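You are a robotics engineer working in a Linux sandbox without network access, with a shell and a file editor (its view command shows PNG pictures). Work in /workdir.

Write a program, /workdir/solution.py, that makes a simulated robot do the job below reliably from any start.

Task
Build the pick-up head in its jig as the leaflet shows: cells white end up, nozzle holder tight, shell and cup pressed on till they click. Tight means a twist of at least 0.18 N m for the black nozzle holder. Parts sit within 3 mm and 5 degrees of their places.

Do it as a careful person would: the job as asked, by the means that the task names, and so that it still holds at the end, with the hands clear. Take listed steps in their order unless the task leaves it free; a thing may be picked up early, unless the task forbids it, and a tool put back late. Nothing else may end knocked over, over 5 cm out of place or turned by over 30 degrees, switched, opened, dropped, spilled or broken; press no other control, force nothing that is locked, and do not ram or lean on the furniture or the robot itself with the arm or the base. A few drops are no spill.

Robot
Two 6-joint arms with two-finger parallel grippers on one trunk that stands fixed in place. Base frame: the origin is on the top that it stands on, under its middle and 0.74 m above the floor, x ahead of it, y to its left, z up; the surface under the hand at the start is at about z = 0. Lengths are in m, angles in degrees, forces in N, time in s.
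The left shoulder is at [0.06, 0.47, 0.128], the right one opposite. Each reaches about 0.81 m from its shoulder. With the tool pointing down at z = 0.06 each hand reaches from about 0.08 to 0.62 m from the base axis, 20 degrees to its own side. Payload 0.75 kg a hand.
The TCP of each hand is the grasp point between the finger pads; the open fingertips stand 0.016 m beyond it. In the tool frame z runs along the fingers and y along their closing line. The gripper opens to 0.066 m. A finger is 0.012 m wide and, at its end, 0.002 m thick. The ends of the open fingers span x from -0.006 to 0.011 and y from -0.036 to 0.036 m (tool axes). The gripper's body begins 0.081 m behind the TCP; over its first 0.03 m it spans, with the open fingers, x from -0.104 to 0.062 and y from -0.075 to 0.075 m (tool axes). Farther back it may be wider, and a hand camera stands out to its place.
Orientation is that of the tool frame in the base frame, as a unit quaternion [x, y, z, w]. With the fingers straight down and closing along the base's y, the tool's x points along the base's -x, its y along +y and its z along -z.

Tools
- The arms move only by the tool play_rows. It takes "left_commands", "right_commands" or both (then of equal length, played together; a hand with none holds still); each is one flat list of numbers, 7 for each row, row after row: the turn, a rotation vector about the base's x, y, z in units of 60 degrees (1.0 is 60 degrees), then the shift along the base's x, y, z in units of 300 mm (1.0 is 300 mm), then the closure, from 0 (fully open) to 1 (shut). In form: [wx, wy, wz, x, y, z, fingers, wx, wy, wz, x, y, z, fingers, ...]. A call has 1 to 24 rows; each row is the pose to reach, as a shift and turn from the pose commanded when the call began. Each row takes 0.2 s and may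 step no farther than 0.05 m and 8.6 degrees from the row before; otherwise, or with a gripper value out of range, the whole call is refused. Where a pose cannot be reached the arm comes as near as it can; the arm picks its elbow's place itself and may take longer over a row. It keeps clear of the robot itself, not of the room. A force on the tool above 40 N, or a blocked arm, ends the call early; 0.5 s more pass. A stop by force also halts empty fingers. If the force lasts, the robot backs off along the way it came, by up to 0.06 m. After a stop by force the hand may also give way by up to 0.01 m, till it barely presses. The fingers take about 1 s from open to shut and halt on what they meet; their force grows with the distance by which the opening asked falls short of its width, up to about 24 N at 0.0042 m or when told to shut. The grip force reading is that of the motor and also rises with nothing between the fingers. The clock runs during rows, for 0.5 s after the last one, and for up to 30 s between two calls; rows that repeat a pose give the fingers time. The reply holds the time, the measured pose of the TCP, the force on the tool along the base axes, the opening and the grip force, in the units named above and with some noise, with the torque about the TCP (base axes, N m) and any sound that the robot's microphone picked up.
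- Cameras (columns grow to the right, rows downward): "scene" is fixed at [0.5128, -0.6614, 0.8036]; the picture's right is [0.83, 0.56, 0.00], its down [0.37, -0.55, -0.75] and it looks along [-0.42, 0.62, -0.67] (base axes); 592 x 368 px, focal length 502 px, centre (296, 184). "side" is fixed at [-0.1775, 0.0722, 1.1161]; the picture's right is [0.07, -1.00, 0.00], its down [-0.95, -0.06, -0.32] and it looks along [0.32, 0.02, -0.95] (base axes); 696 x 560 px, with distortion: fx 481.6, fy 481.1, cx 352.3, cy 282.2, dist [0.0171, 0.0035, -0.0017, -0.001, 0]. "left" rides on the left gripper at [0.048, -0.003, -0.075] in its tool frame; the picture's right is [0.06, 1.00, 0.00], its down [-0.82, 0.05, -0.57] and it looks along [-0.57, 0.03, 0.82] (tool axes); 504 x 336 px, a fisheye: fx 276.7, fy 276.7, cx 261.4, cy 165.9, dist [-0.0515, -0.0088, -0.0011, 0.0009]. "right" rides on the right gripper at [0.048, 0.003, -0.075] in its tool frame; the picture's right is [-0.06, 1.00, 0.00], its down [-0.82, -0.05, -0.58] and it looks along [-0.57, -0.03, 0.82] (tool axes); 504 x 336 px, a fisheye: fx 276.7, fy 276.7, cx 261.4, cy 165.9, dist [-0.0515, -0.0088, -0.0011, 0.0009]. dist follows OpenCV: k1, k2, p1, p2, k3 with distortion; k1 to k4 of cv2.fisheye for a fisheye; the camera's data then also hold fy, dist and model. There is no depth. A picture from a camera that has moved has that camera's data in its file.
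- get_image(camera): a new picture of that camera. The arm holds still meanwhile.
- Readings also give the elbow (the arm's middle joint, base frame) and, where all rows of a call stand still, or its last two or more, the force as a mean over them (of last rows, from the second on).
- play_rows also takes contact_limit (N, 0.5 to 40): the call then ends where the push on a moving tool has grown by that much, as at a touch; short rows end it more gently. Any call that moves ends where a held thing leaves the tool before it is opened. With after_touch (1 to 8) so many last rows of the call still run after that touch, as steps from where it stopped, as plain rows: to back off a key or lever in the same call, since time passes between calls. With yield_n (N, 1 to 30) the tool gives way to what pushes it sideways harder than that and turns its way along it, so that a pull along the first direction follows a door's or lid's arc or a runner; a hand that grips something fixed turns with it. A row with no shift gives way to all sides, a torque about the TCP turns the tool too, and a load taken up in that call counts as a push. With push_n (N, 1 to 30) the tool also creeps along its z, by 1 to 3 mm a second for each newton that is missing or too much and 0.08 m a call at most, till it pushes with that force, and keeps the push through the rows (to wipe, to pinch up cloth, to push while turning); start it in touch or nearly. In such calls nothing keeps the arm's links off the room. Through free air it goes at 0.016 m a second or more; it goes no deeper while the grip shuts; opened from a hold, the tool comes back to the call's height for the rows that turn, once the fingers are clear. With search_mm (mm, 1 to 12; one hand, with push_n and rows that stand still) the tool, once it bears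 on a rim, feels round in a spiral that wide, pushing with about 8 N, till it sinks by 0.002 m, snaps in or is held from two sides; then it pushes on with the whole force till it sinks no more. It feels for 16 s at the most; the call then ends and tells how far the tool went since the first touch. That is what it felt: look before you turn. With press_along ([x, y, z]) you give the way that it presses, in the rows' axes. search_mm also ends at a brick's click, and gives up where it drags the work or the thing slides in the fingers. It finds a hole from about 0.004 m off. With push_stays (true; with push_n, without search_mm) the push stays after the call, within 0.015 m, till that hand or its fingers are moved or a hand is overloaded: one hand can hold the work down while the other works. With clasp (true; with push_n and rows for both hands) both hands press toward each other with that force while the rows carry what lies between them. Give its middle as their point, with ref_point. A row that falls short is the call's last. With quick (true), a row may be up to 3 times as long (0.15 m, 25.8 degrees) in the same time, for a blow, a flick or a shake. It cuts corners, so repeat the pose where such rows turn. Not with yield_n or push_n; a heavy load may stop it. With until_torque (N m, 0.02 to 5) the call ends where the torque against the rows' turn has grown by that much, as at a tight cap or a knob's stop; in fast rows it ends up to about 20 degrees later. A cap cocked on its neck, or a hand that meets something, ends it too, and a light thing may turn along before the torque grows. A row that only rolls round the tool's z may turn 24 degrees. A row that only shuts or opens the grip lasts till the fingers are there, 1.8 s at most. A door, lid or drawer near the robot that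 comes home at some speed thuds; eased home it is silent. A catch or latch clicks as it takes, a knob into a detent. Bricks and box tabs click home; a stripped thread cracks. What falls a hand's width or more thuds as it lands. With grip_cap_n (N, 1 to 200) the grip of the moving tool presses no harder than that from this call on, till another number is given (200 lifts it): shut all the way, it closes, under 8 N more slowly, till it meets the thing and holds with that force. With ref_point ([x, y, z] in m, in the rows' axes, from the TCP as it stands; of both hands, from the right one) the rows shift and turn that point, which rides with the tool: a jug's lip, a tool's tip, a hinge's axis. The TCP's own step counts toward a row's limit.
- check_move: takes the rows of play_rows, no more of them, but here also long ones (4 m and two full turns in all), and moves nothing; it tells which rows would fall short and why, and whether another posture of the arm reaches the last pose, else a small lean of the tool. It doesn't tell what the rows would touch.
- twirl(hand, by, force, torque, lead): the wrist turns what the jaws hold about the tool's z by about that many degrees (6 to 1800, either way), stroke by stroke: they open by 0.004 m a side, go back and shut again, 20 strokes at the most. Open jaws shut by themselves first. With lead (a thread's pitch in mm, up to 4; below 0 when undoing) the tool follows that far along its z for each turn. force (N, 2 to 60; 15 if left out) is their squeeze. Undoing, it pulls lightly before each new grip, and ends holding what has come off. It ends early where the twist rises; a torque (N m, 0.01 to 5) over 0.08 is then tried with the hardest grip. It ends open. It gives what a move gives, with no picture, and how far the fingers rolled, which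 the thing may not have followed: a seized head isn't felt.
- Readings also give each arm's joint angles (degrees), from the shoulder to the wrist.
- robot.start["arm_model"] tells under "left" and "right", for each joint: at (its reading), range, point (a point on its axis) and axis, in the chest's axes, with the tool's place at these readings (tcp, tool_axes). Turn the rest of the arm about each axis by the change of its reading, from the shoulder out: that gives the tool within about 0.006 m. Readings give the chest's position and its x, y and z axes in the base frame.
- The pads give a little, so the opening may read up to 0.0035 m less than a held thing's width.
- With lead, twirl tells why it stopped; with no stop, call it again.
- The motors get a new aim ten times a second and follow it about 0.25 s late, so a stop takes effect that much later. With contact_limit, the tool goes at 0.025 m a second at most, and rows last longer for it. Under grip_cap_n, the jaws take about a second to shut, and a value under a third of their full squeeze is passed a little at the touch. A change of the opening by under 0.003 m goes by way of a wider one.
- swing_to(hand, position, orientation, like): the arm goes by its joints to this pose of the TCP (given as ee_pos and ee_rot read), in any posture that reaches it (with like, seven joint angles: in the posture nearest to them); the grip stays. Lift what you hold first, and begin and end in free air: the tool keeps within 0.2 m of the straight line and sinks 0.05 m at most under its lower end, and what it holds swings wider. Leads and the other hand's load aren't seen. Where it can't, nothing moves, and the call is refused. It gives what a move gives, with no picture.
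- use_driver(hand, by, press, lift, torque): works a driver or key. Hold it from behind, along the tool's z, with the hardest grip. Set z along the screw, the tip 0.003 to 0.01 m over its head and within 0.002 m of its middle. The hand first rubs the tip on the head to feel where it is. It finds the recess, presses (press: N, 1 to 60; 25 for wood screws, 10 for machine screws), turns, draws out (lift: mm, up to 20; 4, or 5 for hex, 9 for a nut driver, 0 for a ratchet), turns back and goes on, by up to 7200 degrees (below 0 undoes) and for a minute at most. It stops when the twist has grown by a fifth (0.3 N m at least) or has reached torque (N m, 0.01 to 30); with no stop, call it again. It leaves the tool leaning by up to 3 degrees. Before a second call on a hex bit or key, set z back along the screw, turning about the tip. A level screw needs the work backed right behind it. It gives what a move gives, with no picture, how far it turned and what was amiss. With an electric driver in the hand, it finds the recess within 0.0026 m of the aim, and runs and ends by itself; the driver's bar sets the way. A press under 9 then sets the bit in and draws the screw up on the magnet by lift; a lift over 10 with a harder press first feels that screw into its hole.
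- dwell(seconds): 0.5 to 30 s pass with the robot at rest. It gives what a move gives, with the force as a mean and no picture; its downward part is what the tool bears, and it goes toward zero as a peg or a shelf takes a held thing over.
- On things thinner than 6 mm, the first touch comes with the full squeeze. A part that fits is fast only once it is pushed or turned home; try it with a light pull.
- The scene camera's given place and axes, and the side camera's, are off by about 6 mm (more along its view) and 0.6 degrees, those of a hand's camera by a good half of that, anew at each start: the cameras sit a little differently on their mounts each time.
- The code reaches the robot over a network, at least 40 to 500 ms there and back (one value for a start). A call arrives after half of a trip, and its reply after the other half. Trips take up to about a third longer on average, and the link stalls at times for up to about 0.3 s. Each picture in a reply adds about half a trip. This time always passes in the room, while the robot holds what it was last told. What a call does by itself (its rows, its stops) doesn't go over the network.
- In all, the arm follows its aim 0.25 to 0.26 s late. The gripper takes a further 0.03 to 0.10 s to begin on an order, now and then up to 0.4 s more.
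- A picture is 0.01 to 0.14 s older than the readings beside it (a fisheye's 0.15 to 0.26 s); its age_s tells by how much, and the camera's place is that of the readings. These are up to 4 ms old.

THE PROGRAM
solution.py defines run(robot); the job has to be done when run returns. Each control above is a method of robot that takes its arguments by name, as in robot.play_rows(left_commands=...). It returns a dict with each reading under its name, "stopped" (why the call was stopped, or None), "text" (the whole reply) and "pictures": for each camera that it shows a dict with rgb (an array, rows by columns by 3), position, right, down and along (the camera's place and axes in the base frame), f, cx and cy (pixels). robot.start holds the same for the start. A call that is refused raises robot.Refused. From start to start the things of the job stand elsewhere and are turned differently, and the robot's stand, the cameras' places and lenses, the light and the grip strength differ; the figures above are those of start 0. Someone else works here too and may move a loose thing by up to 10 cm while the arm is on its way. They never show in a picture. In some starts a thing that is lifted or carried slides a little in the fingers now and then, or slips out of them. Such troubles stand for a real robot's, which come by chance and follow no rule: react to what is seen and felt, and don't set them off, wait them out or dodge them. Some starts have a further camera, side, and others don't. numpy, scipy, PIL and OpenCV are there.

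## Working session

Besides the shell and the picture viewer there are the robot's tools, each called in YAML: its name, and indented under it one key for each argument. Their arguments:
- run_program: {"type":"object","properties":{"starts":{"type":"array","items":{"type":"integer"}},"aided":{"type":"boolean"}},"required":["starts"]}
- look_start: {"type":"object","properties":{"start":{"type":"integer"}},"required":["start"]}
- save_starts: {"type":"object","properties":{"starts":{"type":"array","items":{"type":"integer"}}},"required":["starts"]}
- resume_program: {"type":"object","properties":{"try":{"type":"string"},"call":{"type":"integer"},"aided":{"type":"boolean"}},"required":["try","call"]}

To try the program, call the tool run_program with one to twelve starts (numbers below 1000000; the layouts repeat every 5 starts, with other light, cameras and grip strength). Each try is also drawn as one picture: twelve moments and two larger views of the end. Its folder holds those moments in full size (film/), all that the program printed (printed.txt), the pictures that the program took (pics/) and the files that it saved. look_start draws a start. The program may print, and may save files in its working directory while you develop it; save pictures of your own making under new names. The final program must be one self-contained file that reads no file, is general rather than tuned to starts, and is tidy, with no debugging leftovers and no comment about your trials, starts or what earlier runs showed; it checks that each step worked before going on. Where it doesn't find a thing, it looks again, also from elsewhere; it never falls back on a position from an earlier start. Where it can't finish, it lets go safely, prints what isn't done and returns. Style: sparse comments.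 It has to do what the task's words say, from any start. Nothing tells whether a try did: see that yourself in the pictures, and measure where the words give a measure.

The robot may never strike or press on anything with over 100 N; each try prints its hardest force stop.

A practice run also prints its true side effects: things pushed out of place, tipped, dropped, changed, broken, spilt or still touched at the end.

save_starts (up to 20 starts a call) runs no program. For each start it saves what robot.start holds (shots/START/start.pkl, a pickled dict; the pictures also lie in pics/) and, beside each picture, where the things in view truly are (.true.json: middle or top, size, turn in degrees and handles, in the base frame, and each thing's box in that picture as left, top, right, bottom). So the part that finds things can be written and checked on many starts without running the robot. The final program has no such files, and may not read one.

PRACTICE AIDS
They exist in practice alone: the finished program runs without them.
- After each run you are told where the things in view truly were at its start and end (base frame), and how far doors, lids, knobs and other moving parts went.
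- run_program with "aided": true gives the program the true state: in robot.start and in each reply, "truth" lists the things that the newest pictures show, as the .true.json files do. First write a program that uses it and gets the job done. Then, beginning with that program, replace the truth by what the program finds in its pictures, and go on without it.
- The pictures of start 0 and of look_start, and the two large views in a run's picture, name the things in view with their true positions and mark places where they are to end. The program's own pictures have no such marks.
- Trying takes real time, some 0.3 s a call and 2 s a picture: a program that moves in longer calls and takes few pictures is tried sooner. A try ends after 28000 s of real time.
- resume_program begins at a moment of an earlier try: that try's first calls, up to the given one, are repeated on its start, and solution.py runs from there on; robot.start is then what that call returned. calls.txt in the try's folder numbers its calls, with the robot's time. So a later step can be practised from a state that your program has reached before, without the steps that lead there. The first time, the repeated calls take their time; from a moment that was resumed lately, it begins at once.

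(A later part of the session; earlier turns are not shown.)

View /workdir/v/a.png

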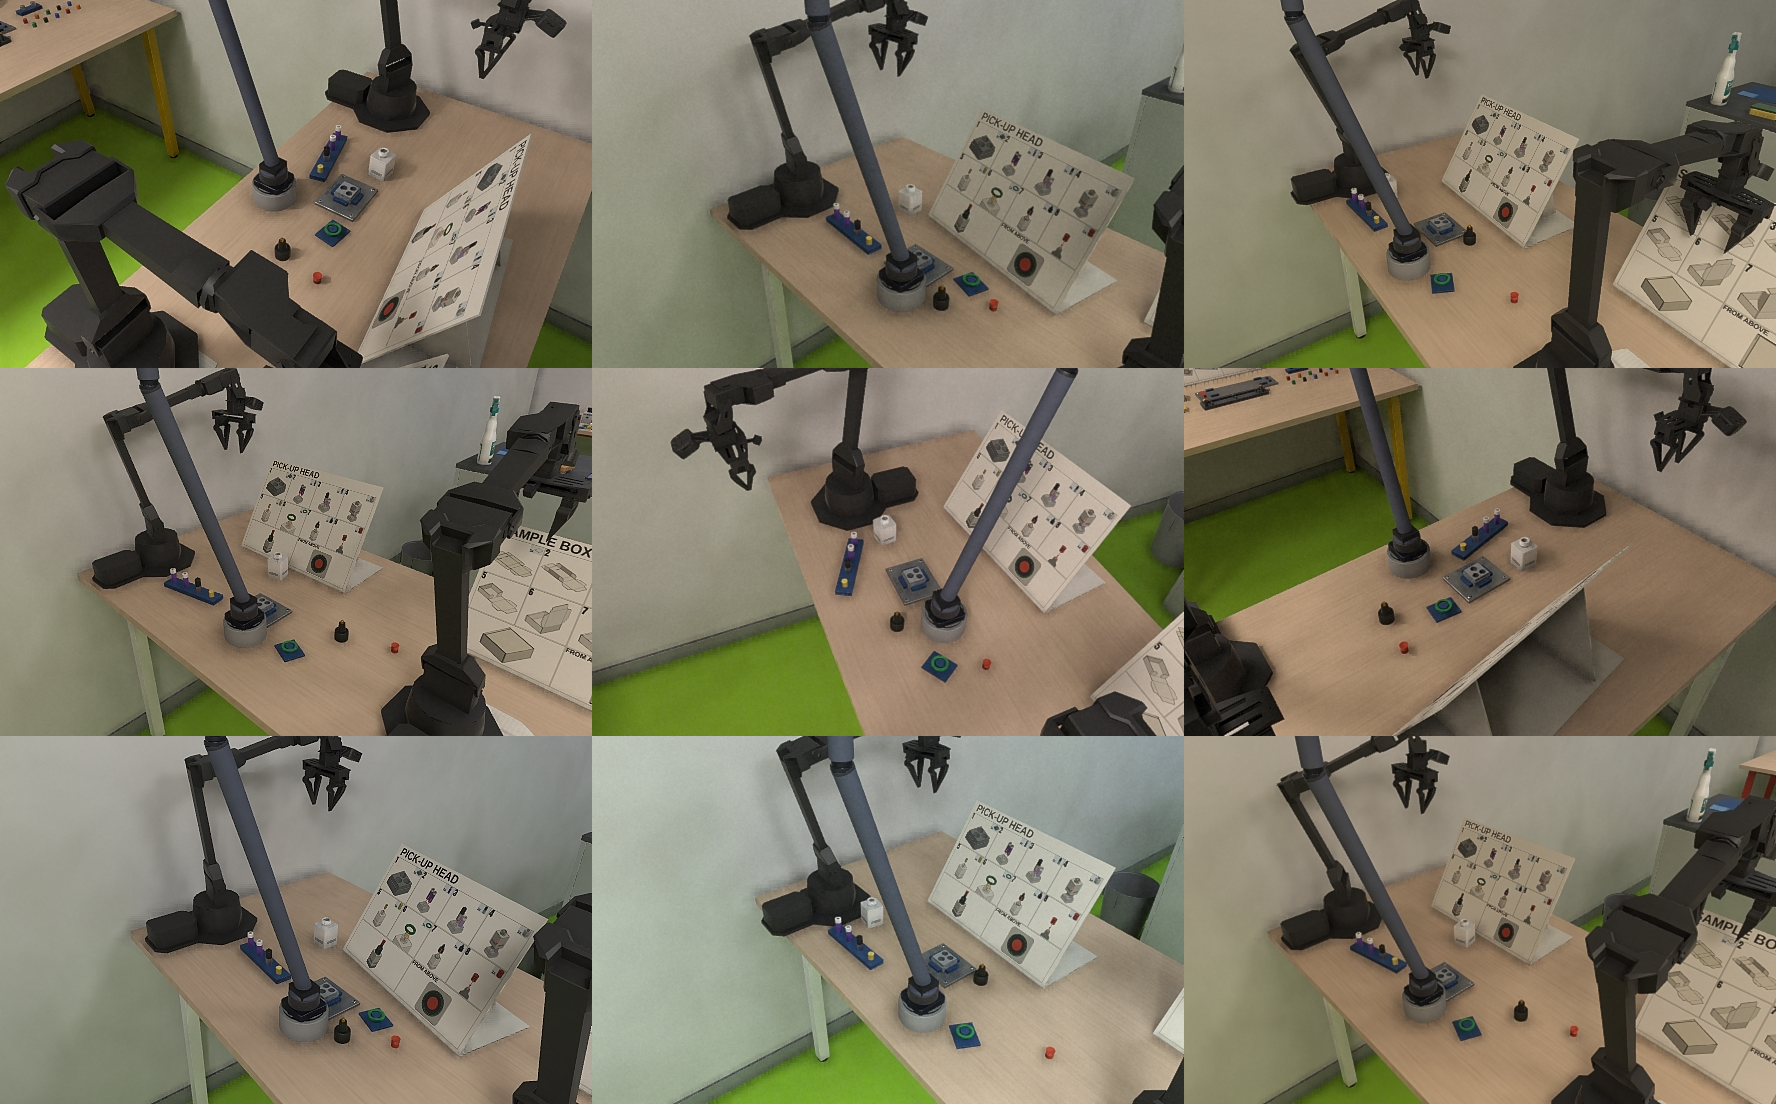

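View /workdir/v/b.png

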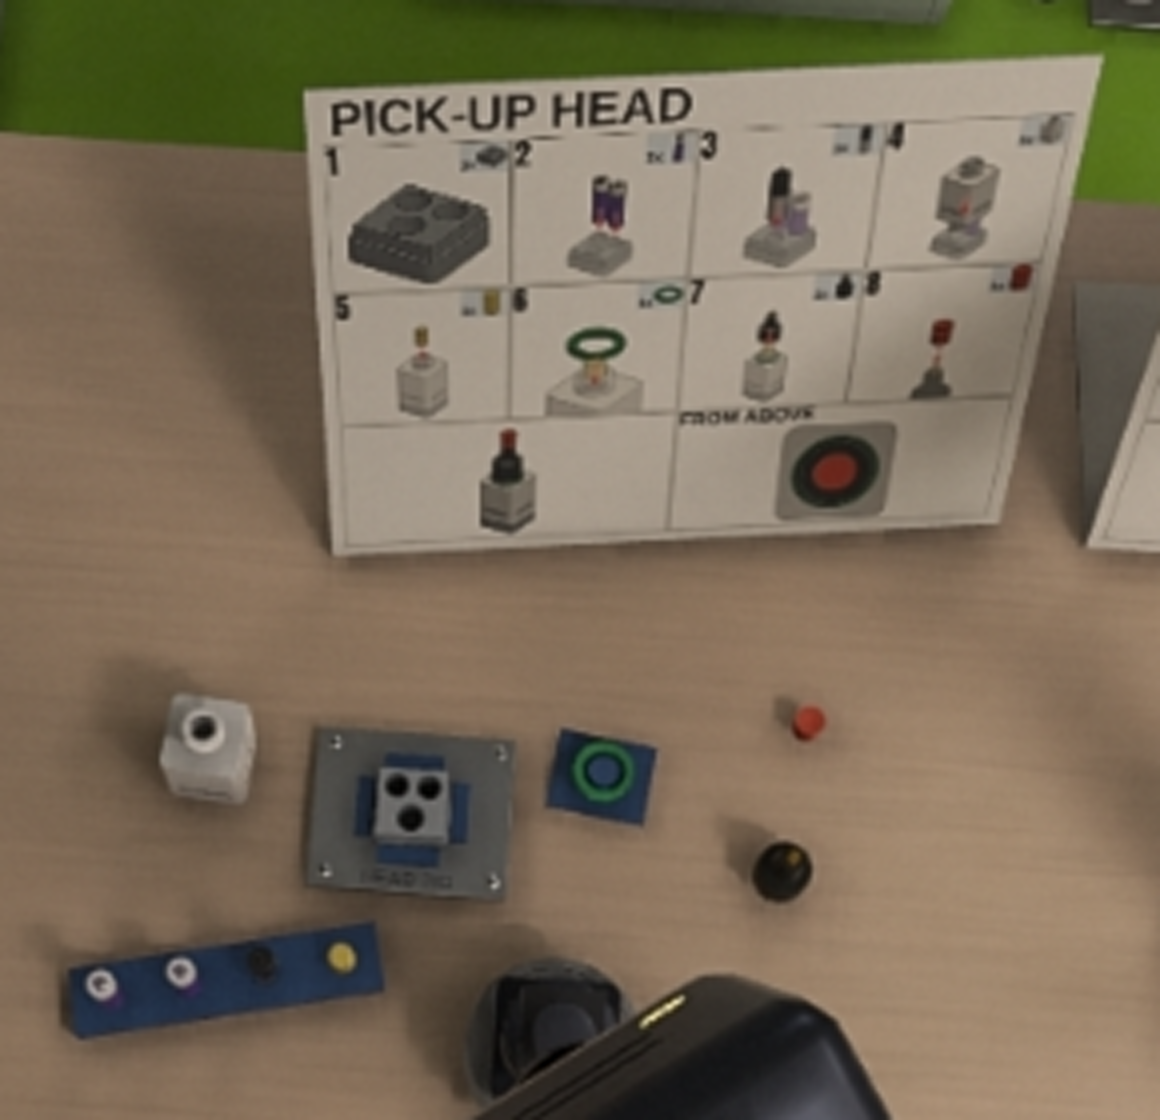

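```bash
cd /workdir; cat > solution.py <<'E'
import numpy as np, pickle, time
from scipy.spatial.transform import Rotation as Rot
LOG=[]
def down(yaw, tilt=0):
    return Rot.from_euler('z',yaw,degrees=True)*Rot.from_euler('y',180-tilt,degrees=True)
class A:
    def __init__(s,robot,hand):
        s.r=robot; s.h=hand; s.last=robot.start; s.g=0
    def pose(s):
        return np.array(s.last[s.h+'_ee_pos']),Rot.from_quat(s.last[s.h+'_ee_rot'])
    def go(s,p,R,**k):
        p0,R0=s.pose()
        d=np.array(p)-p0; w=(R*R0.inv()).as_rotvec(degrees=True)
        n=int(max(np.linalg.norm(d)/0.03,np.linalg.norm(w)/7))+1
        rows=[]
        for i in range(1,n+1): rows+=list(w/60*i/n)+list(d/0.3*i/n)+[s.g]
        t=time.time()
        s.last=s.r.play_rows(**{s.h+'_commands':[float(x) for x in rows]},**k)
        p1,R1=s.pose()
        print('go',np.round(p,3),'err',np.round((p1-p)*1000,1),np.round((R1*R.inv()).as_rotvec(degrees=True),1),s.last['stopped'],s.last[s.h+'_wrist_force'],list(s.last['pictures']),round(time.time()-t,2))
    def pic(s,c=None):
        r=s.r.get_image(camera=c or s.h); LOG.append(r); return r
def run(robot):
    L=A(robot,'left')
    L.go([0.2,0.2,0.22],down(0)); print(L.last['text']); print(L.last.keys())
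    r=L.pic(); print(r['text']); print(r.keys()); print(r.get('truth'))
    L.go([0.2,0.1,0.2],down(0,20)); L.pic()
    L.go([0.25,0.1,0.2],down(0,20)); L.pic()
    L.go([0.25,0.0,0.2],down(-20,20)); L.pic()
    L.go([0.2,0.15,0.2],down(-60));L.pic()
    L.go([0.14,0.1,0.12],down(-60));L.pic()
    L.go([0.14,0.09,0.06],down(-60));L.pic(); L.pic('side'); L.pic('scene')
    L.go([0.14,0.09,0.13],down(-60));
    L.go([0.164,0.212,0.13],down(-60));L.pic()
    L.go([0.164,0.212,0.1],down(-90));L.pic()
    L.go([0.05,0.2,0.12],down(-90));L.pic()
    L.go([0.04,0.19,0.08],down(-30));L.pic()
    L.go([0.17,0.1,0.15],down(-60));
    L.go([0.17,-0.01,0.05],down(-60));L.pic()
    L.go([0.15,-0.09,0.08],down(-80,20));L.pic()
    pickle.dump(LOG,open('log.pkl','wb'))
E
```

```text
(no output)
```

run_program:
  starts: [0]
  aided: true

```text
start 0: the program ran to its end; ended at 29 s after 30 calls; force stops 0; side effects: none; picture: runs/003_start0/film.png
truly, at the start (base frame, m): purple cell middle [0.015, 0.256, 0.029], turned 103.0 degrees; purple cell middle [0.026, 0.212, 0.029], turned 103.0 degrees; small air pump middle [0.036, 0.168, 0.03], turned 103.0 degrees; yellow filter middle [0.046, 0.124, 0.016], turned 103.0 degrees; green seal ring middle [0.171, -0.023, 0.015], turned 82.0 degrees; white shell middle [0.164, 0.212, 0.035], turned -95.0 degrees; black nozzle holder middle [0.117, -0.131, 0.026], turned 128.0 degrees; red suction cup middle [0.211, -0.146, 0.009], turned 115.0 degrees; leaflet middle [0.439, -0.53, 0.133], turned -90.0 degrees; white sample box right lid wing middle [0.201, -0.499, 0.002], turned to 0.0 degrees (shut 90.0, open 0.0); white sample box right back ear middle [0.212, -0.6, 0.002], turned to 0.0 degrees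 (shut 90.0, open 0.0); white sample box right side middle [0.212, -0.702, 0.002], turned to -0.0 degrees (shut 90.0, open 0.0); white sample box lid middle [0.1, -0.502, 0.002], turned to -0.0 degrees (shut 90.0, open 0.0); white sample box lid flap middle [0.1, -0.41, 0.002], turned to 0.0 degrees (shut 90.0, open 0.0); white sample box back wall middle [0.1, -0.599, 0.002], turned to -0.0 degrees (shut 90.0, open 0.0); grey end plate middle [0.14, 0.09, 0.018], turned -90.0 degrees
truly, at the end (base frame, m): purple cell middle [0.015, 0.256, 0.029], turned 103.0 degrees; purple cell middle [0.026, 0.212, 0.029], turned 103.0 degrees; small air pump middle [0.036, 0.168, 0.03], turned 103.0 degrees; yellow filter middle [0.046, 0.124, 0.016], turned 103.0 degrees; green seal ring middle [0.171, -0.023, 0.015], turned 82.0 degrees; white shell middle [0.164, 0.212, 0.035], turned -95.0 degrees; black nozzle holder middle [0.117, -0.131, 0.026], turned 128.0 degrees; red suction cup middle [0.211, -0.146, 0.009], turned 115.0 degrees; seal rest middle [0.171, -0.023, 0.008], turned -98.0 degrees; leaflet middle [0.439, -0.53, 0.133], turned -90.0 degrees; grey end plate middle [0.14, 0.09, 0.018], turned -90.0 degrees; leaflet middle [0.425, -0.046, 0.133], turned -83.0 degrees; white sample box right lid wing middle [0.201, -0.499, 0.002], turned to 0.0 degrees (shut 90.0, open 0.0); white sample box right back ear middle [0.212, -0.6, 0.002], turned to 0.0 degrees (shut 90.0, open 0.0); parts block middle [0.031, 0.19, 0.007], turned -77.0 degrees; white sample box lid flap middle [0.1, -0.41, 0.002], turned to 0.0 degrees (shut 90.0, open 0.0)
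truly, parts that move: white sample box right lid wing turns from 90 (shut) to 0 (open) degrees: 0 at the start, 0 to 0 on the way, 0 at the end; white sample box right back ear turns from 90 (shut) to 0 (open) degrees: 0 at the start, 0 to 0 on the way, 0 at the end; white sample box right side turns from 90 (shut) to 0 (open) degrees: -0 at the start, -0 to -0 on the way, -0 at the end; white sample box lid turns from 90 (shut) to 0 (open) degrees: -0 at the start, -0 to -0 on the way, -0 at the end; white sample box lid flap turns from 90 (shut) to 0 (open) degrees: 0 at the start, 0 to 0 on the way, 0 at the end; white sample box back wall turns from 90 (shut) to 0 (open) degrees: -0 at the start, -0 to -0 on the way, -0 at the end
ame': 'grey end plate', 'centre': [0.14, 0.09, 0.018], 'size': [0.046, 0.046, 0.019], 'yaw': -90.0, 'tilt': 0, 'foot_top_z': [0.008, 0.027]}, {'name': 'parts block', 'centre': [0.031, 0.19, 0.007], 'size': [0.18, 0.04, 0.013], 'yaw': -77.0, 'tilt': 0, 'foot_top_z': [0.0, 0.013]}, {'name': 'white sample box right lid wing', 'centre': [0.201, -0.499, 0.002], 'handles': [[0.217, -0.487, 0.002]], 'moves': 'turns', 'axis': [0.0, -1.0, 0.0], 'pivot': [0.182, -0.502, 0.002], 'now': 0.0, 'shut_open': [90.0, 0.0]}, {'name': 'white sample box right back ear', 'centre': [0.212, -0.6, 0.002], 'handles': [[0.208, -0.578, 0.002]], 'moves': 'turns', 'axis': [1.0, 0.0, 0.0], 'pivot': [0.213, -0.628, 0.002], 'now': 0.0, 'shut_open': [90.0, 0.0]}, {'name': 'seal rest', 'centre': [0.171, -0.023, 0.008], 'size': [0.06, 0.05, 0.016], 'yaw': -98.0, 'tilt': 0, 'foot_top_z': [0.0, 0.016]}, {'name': 'white sample box right side', 'centre': [0.212, -0.702, 0.002], 'moves': 'turns', 'axis': [0.0, -1.0, 0.0], 'pivot': [0.186, -0.702, 0.002], 'now': -0.0, 'shut_open':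 [90.0, 0.0]}, {'name': 'white sample box lid', 'centre': [0.1, -0.502, 0.002], 'moves': 'turns', 'axis': [1.0, 0.0, 0.0], 'pivot': [0.1, -0.574, 0.002], 'now': -0.0, 'shut_open': [90.0, 0.0]}]
go [0.2 0.1 0.2] err [-0.1  0.6 -2.2] [ 0.2  0.1 -0.3] None [-1.8, 6.0, -1.6] [] 0.66
go [0.25 0.1  0.2 ] err [ 3.4 -2.7  0.4] [ 0.2 -0.6  0.2] None [-2.1, 5.3, -1.6] [] 0.38
go [0.25 0.   0.2 ] err [ 0.9  2.6 -2.9] [-0.2  0.9  0.3] None [-2.2, 7.6, -1.9] [] 0.58
go [0.2  0.15 0.2 ] err [-1.6 -7.4  3.4] [-0.3  0.8  0.1] None [2.3, -6.2, 1.2] [] 0.67
go [0.14 0.1  0.12] err [ 0.6  5.  10. ] [-0.6  0.1 -0.3] None [0.6, -1.3, 3.0] [] 0.47
go [0.14 0.09 0.06] err [ 0.5  2.  -1.4] [-0.1 -0.4 -0.1] None [1.0, -0.1, 2.2] [] 0.41
go [0.14 0.09 0.13] err [ -1.    3.1 -14.4] [ 1.6  0.  -0.2] None [-0.1, 0.4, -3.9] [] 0.4
go [0.164 0.212 0.13 ] err [-1.3 -8.1  9.8] [-1.1 -0.   0.4] None [2.1, -3.9, 0.3] [] 0.51
go [0.164 0.212 0.1  ] err [-0.8  2.2  3.1] [-0.4  0.4  0.1] None [0.5, -1.3, 3.2] [] 0.54
go [0.05 0.2  0.12] err [ 4.1  4.2 -4.4] [ 0.8  0.  -0.2] None [-0.4, 2.3, -2.7] [] 0.54
go [0.04 0.19 0.08] err [-2.2 -2.6  5.5] [-0.3 -1.  -0.7] None [0.5, -0.6, 1.3] [] 0.86
go [0.17 0.1  0.15] err [-1.7  2.4 -8.3] [ 0.9 -0.1  1. ] None [-2.0, 4.9, -1.6] [] 0.67
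go [ 0.17 -0.01  0.05] err [ 2.6  3.8 -0.7] [ 0.5  0.5 -0.3] None [-1.7, 6.8, -0.1] [] 0.65
go [ 0.15 -0.09  0.08] err [ 0.1 -0.6 -0.3] [ 0.1  0.4 -0. ] None [-1.7, 7.6, -0.1] [] 0.64
```

```bash
cd /workdir; ls runs/003_start0 runs/003_start0/pics; head -c 2500 runs/003_start0/printed.txt; cat runs/003_start0/calls.txt | head; cat > mont.py <<'E'
import cv2,sys,numpy as np,glob
def mont(files,out,cols=3,s=1.0):
    ims=[cv2.imread(f) if isinstance(f,str) else f for f in files]
    h=max(i.shape[0] for i in ims); w=max(i.shape[1] for i in ims)
    o=[]
    for f,i in zip(files,ims):
        c=np.zeros((h,w,3),np.uint8); c[:i.shape[0],:i.shape[1]]=i
        if s!=1: c=cv2.resize(c,None,fx=s,fy=s,interpolation=cv2.INTER_CUBIC if s>1 else cv2.INTER_AREA)
        if isinstance(f,str): cv2.putText(c,f.split('/')[-1][:-4],(3,14),0,0.5,(0,255,255),1)
        o.append(c)
    while len(o)%cols: o.append(o[0]*0)
    cv2.imwrite(out,np.vstack([np.hstack(o[i:i+cols]) for i in range(0,len(o),cols)]))
if __name__=='__main__':
    mont(sys.argv[4:],sys.argv[1],int(sys.argv[2]),float(sys.argv[3]))
E
python3 mont.py v/a.png 3 1.2 runs/003_start0/pics/*left.png
```

```text
runs/003_start0:
calls.txt
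film
film.png
log.pkl
pics
printed.txt
solution.py

runs/003_start0/pics:
000_left.json
000_left.png
000_right.json
000_right.png
000_scene.json
000_scene.png
000_side.json
000_side.png
002_left.json
002_left.png
004_left.json
004_left.png
007_left.json
007_left.png
009_left.json
009_left.png
011_left.json
011_left.png
014_left.json
014_left.png
016_left.json
016_left.png
017_side.json
017_side.png
018_scene.json
018_scene.png
021_left.json
021_left.png
024_left.json
024_left.png
026_left.json
026_left.png
028_left.json
028_left.png
032_left.json
032_left.png
034_left.json
034_left.png
go [0.2  0.2  0.22] err [-2.   2.2 -3.2] [0.8 0.  0. ] None [-3.4, 3.7, -2.2] [] 0.73
t: 2.3
left_ee_pos: [0.198, 0.2022, 0.2168]
left_ee_rot: [0.0, 1.0, 0.007, 0.0]
left_wrist_force: [-3.4, 3.7, -2.2]
left_wrist_torque: [0.15, 0.12, 0.0]
left_opening: 0.066
left_grip_force: 0.0
left_joint angles: [63.0, -10.4, 0.0, 103.7, -0.3, 87.4, 62.9]
left_elbow: [0.0621, 0.4661, 0.4342]
right_ee_pos: [0.3958, -0.4705, 0.2034]
right_ee_rot: [-0.001, 1.0, -0.001, -0.007]
right_wrist_force: [1.1, 0.3, 1.3]
right_wrist_torque: [-0.09, 0.12, 0.02]
right_opening: 0.066
right_grip_force: 0.1
right_joint angles: [0.0, -3.7, 0.0, 99.2, -0.1, 85.4, -0.2]
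right_elbow: [0.1, -0.4701, 0.431]
left joints allow a turn about the tool's z of: [230.0, -110.0]
chest position: [-0.0, -0.0, 0.128]
chest axes: [[1.0, 0.0, 0.0], [0.0, 1.0, 0.0], [0.0, 0.0, 1.0]]
dict_keys(['stopped', 'text', 't', 'left_ee_pos', 'left_ee_rot', 'left_wrist_force', 'left_wrist_torque', 'left_opening', 'left_grip_force', 'left_joint angles', 'left_elbow', 'right_ee_pos', 'right_ee_rot', 'right_wrist_force', 'right_wrist_torque', 'right_opening', 'right_grip_force', 'right_joint angles', 'right_elbow', "left joints allow a turn about the tool's z of", 'chest position', 'chest axes', 'truth', 'pictures'])
taken
dict_keys(['stopped', 'text', 'taken', 'truth', 'pictures'])
[{'name': 'purple cell', 'centre': [0.015, 0.256, 0.029], 'size': [0.014, 0.014, 0.05], 'yaw': 103.0, 'tilt': 0, 'foot_top_z': [0.004, 0.054]}, {'name': 'purple cell', 'centre': [0.026, 0.212, 0.029], 'size': [0.014, 0.014, 0.05], 'yaw': 103.0, 'tilt': 0, 'foot_top_z': [0.004, 0.054]}, {'name': 'small air pump', 'centre': [0.036, 0.168, 0.03], 'size': [0.016, 0.016, 0.052], 'yaw': 103.0, 'tilt': 0, 'foot_top_z': [0.004, 0.056]}, {'name': 'yellow filter', 'centre': [0.046, 0.124, 0.016], 'size': [0.014, 0.014, 0.024], 'yaw': 103.0, 'tilt': 0, 'foot_top_z': [0.004, 0.028]}, {'name': 'green seal ring', 'centre': [0.171, -0.023, 0.015], 'size': [0.036, 0.036, 0.005], 'yaw': 82.0, 'tilt': 0, 'foot_top_z': [0.012, 0.017]}, {'name': 'white shell', 'centre': [0.164, 0.212, 0.035], 'size': [0.046, 0.046, 0.07], 'yaw': -95.0, 'tilt': 0, 'foot_top_z': [0.0, 0.07]}, {'name': 'black nozzle holder', 'centre': [0.117, -0.131, 0.026], 'size': [0.033, 0.033, 0.051], 'yaw': 128.0, 'tilt': 0, 'foot_top_z': [0.0, 0.051]}, {'name': 'red suction cup', 'centre': [0.211, -0.146, 0.009], 'size': [0.016, 0.016, 0.018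], 'yaw': 115.0, 'tilt': 0, 'foot_top_z': [0.0, 0.018]1 2.3 s play_rows
2 2.5 s get_image
3 4.0 s play_rows
4 4.2 s get_image
5 5.4 s play_rows
6 5.6 s get_image
7 7.1 s play_rows
8 7.5 s get_image
9 9.7 s play_rows
10 9.9 s get_image
```

View /workdir/v/a.png

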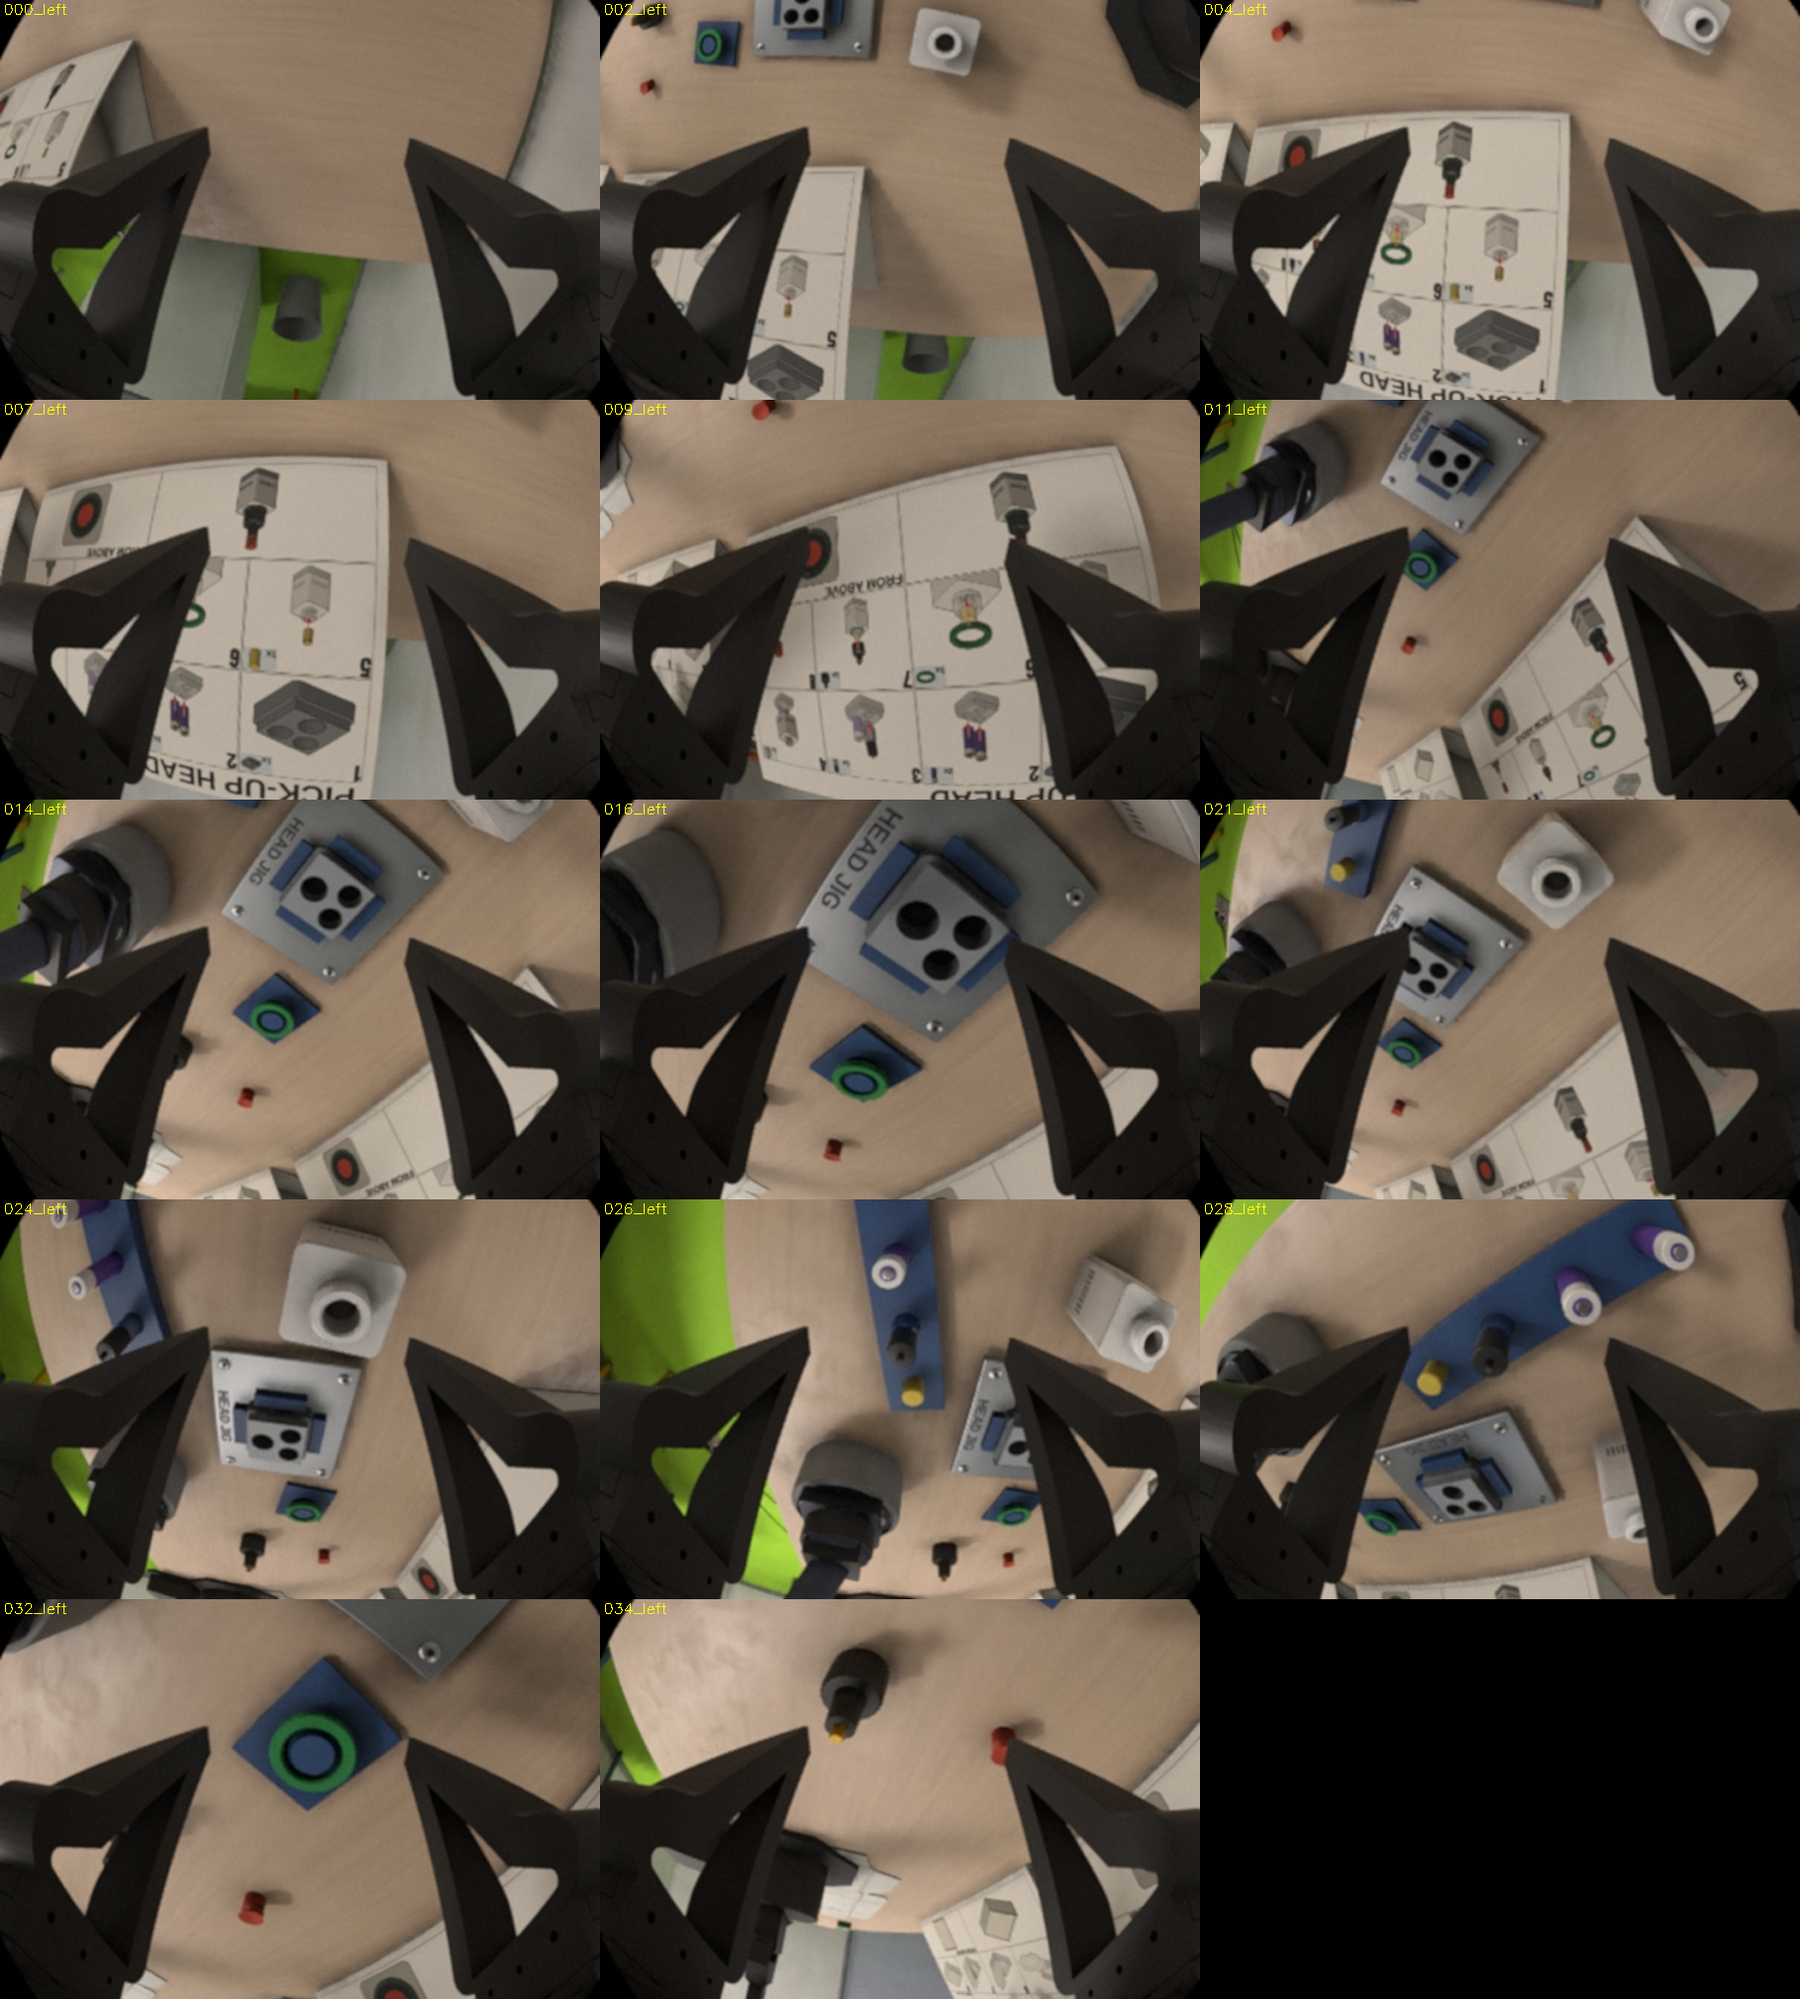

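```bash
cd /workdir; python3 -c "
import cv2,numpy as np
from mont import mont
P='runs/003_start0/pics/'
def c(n,x,y,w=150,h=150,s=4,rot=False):
    im=cv2.imread(P+n+'_left.png')[y:y+h,x:x+w]
    if rot: im=im[::-1,::-1]
    return cv2.resize(im,None,fx=s,fy=s,interpolation=cv2.INTER_CUBIC)
mont([c('007',140,50,rot=1),c('007',180,180,rot=1),c('009',230,140,rot=1),c('009',130,150,rot=1),c('016',200,20),c('024',210,5),c('032',190,50),c('034',140,20),c('028',220,20)],'v/a.png',3)
"
```

```text
(no output)
```

View /workdir/v/a.png

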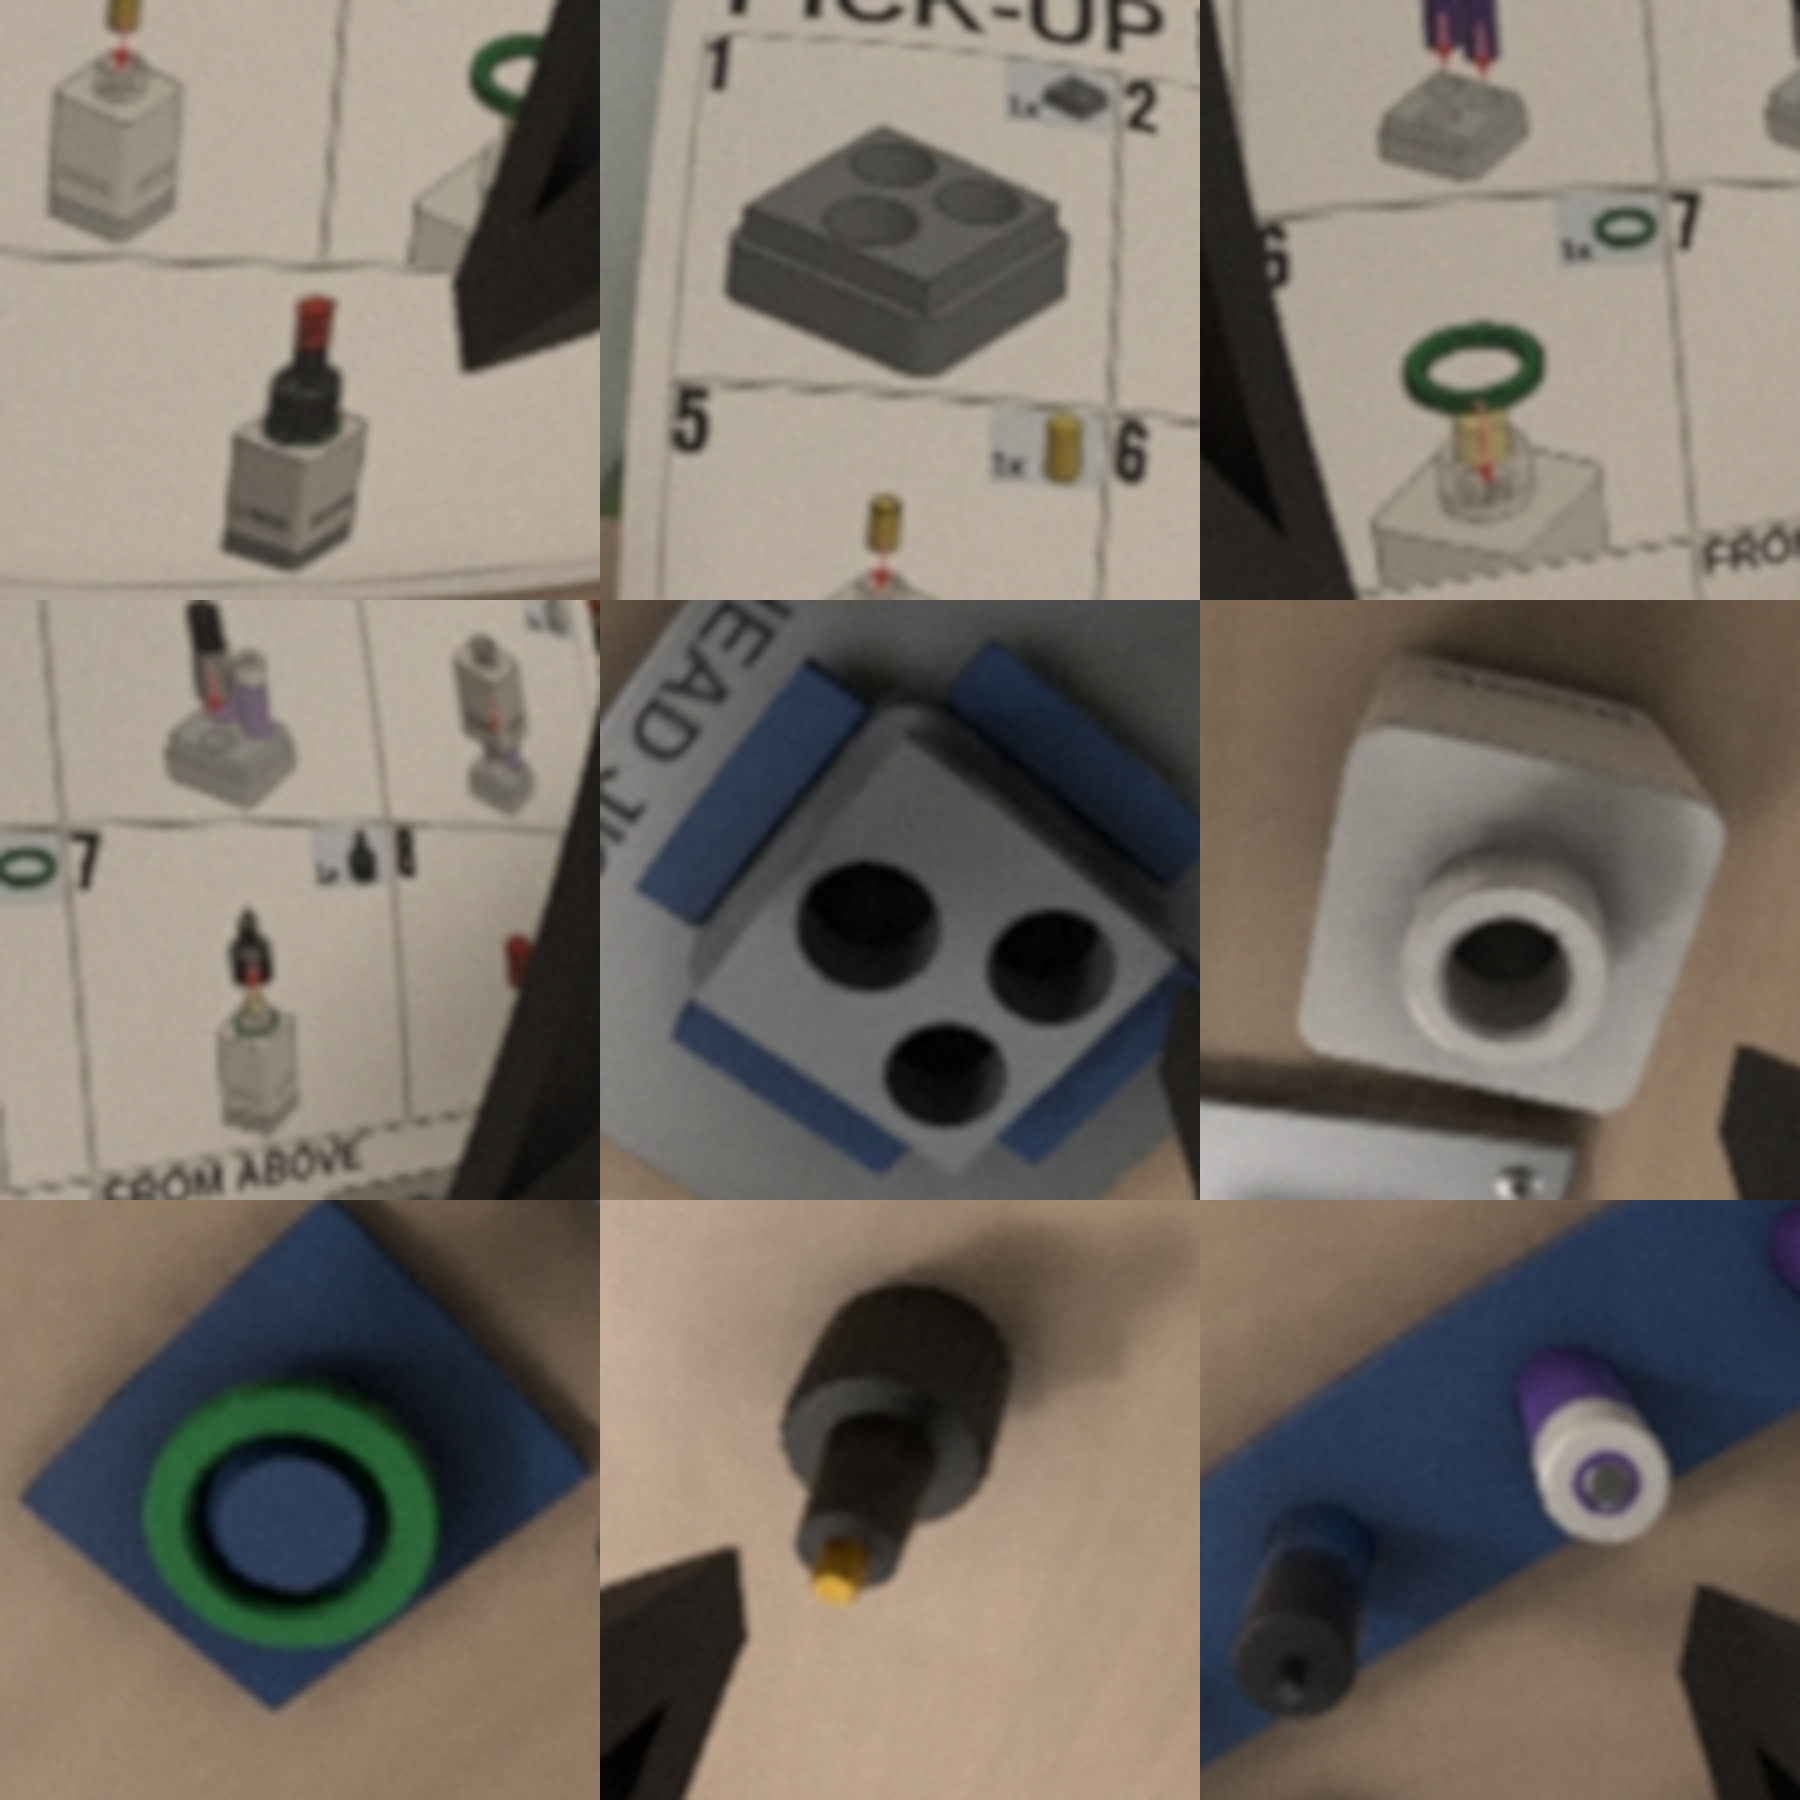

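```bash
cd /workdir; cat > solution.py <<'E'
import numpy as np, pickle, time
from scipy.spatial.transform import Rotation as Rot
LOG=[]
def down(yaw, tilt=0, roll=0):
    return Rot.from_euler('z',yaw,degrees=True)*Rot.from_euler('x',roll,degrees=True)*Rot.from_euler('y',180-tilt,degrees=True)
class A:
    def __init__(s,robot,hand):
        s.r=robot; s.h=hand; s.last=robot.start; s.g=0; s.cp,s.cR=s.pose()
    def pose(s):
        return np.array(s.last[s.h+'_ee_pos']),Rot.from_quat(s.last[s.h+'_ee_rot'])
    def go(s,p,R,**k):
        p0,R0=s.cp,s.cR
        d=np.array(p)-p0; w=(R*R0.inv()).as_rotvec(degrees=True)
        n=int(max(np.linalg.norm(d)/0.03,np.linalg.norm(w)/7))+1
        rows=[]
        for i in list(range(1,n+1))+[n]: rows+=list(w/60*i/n)+list(d/0.3*i/n)+[s.g]
        t=time.time()
        s.last=s.r.play_rows(**{s.h+'_commands':[float(x) for x in rows]},**k)
        s.cp,s.cR=np.array(p),R
        p1,R1=s.pose()
        print('go',np.round(p,4),'err',np.round((p1-p)*1000,1),np.round((R1*R.inv()).as_rotvec(degrees=True),1),s.last['stopped'],s.last[s.h+'_wrist_force'],s.last[s.h+'_joint angles'], s.last['text'].split('\n')[-1] if 'chest' not in s.last['text'].split('\n')[-1] else '')
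    def pic(s,c=None):
        r=s.r.get_image(camera=c or s.h); LOG.append(dict(pic=r['pictures'][c or s.h],cam=c or s.h,read={k:v for k,v in s.last.items() if k!='pictures'})); return r
def run(robot):
    L=A(robot,'left')
    rng=np.random.default_rng(0)
    J=np.array([0.14,0.09,0])
    L.go([0.22,0.2,0.25],down(-30))
    for i in range(36):
        yaw=[-60,-30,0,-90,-120,-60][i//6]+rng.uniform(-10,10)
        z=rng.uniform(0.07,0.17)
        off=rng.uniform(-0.02,0.02,3)
        R=down(yaw,rng.uniform(-12,6) if i%2 else 0,rng.uniform(-8,8) if i%2 else 0)
        p=J+off+R.apply([1,0,0])*[1,1,0]*(z-0.06)*0.5; p[2]=z
        L.go(p,R); L.pic()
    R=down(-60)
    L.go([0.14,0.09,0.13],R); L.pic()
    L.go([0.14,0.09,0.07],R); L.pic()
    for ax in range(3):
        for d in [2,4,6,8,6,4,2,0,-2,-4,-6,-8,-4,0]:
            p=np.array([0.14,0.09,0.07]); p[ax]+=d/1000
            L.go(p,R)
            if d in (8,-8,0): L.pic()
    pickle.dump(LOG,open('log.pkl','wb'))
E
```

```text
(no output)
```

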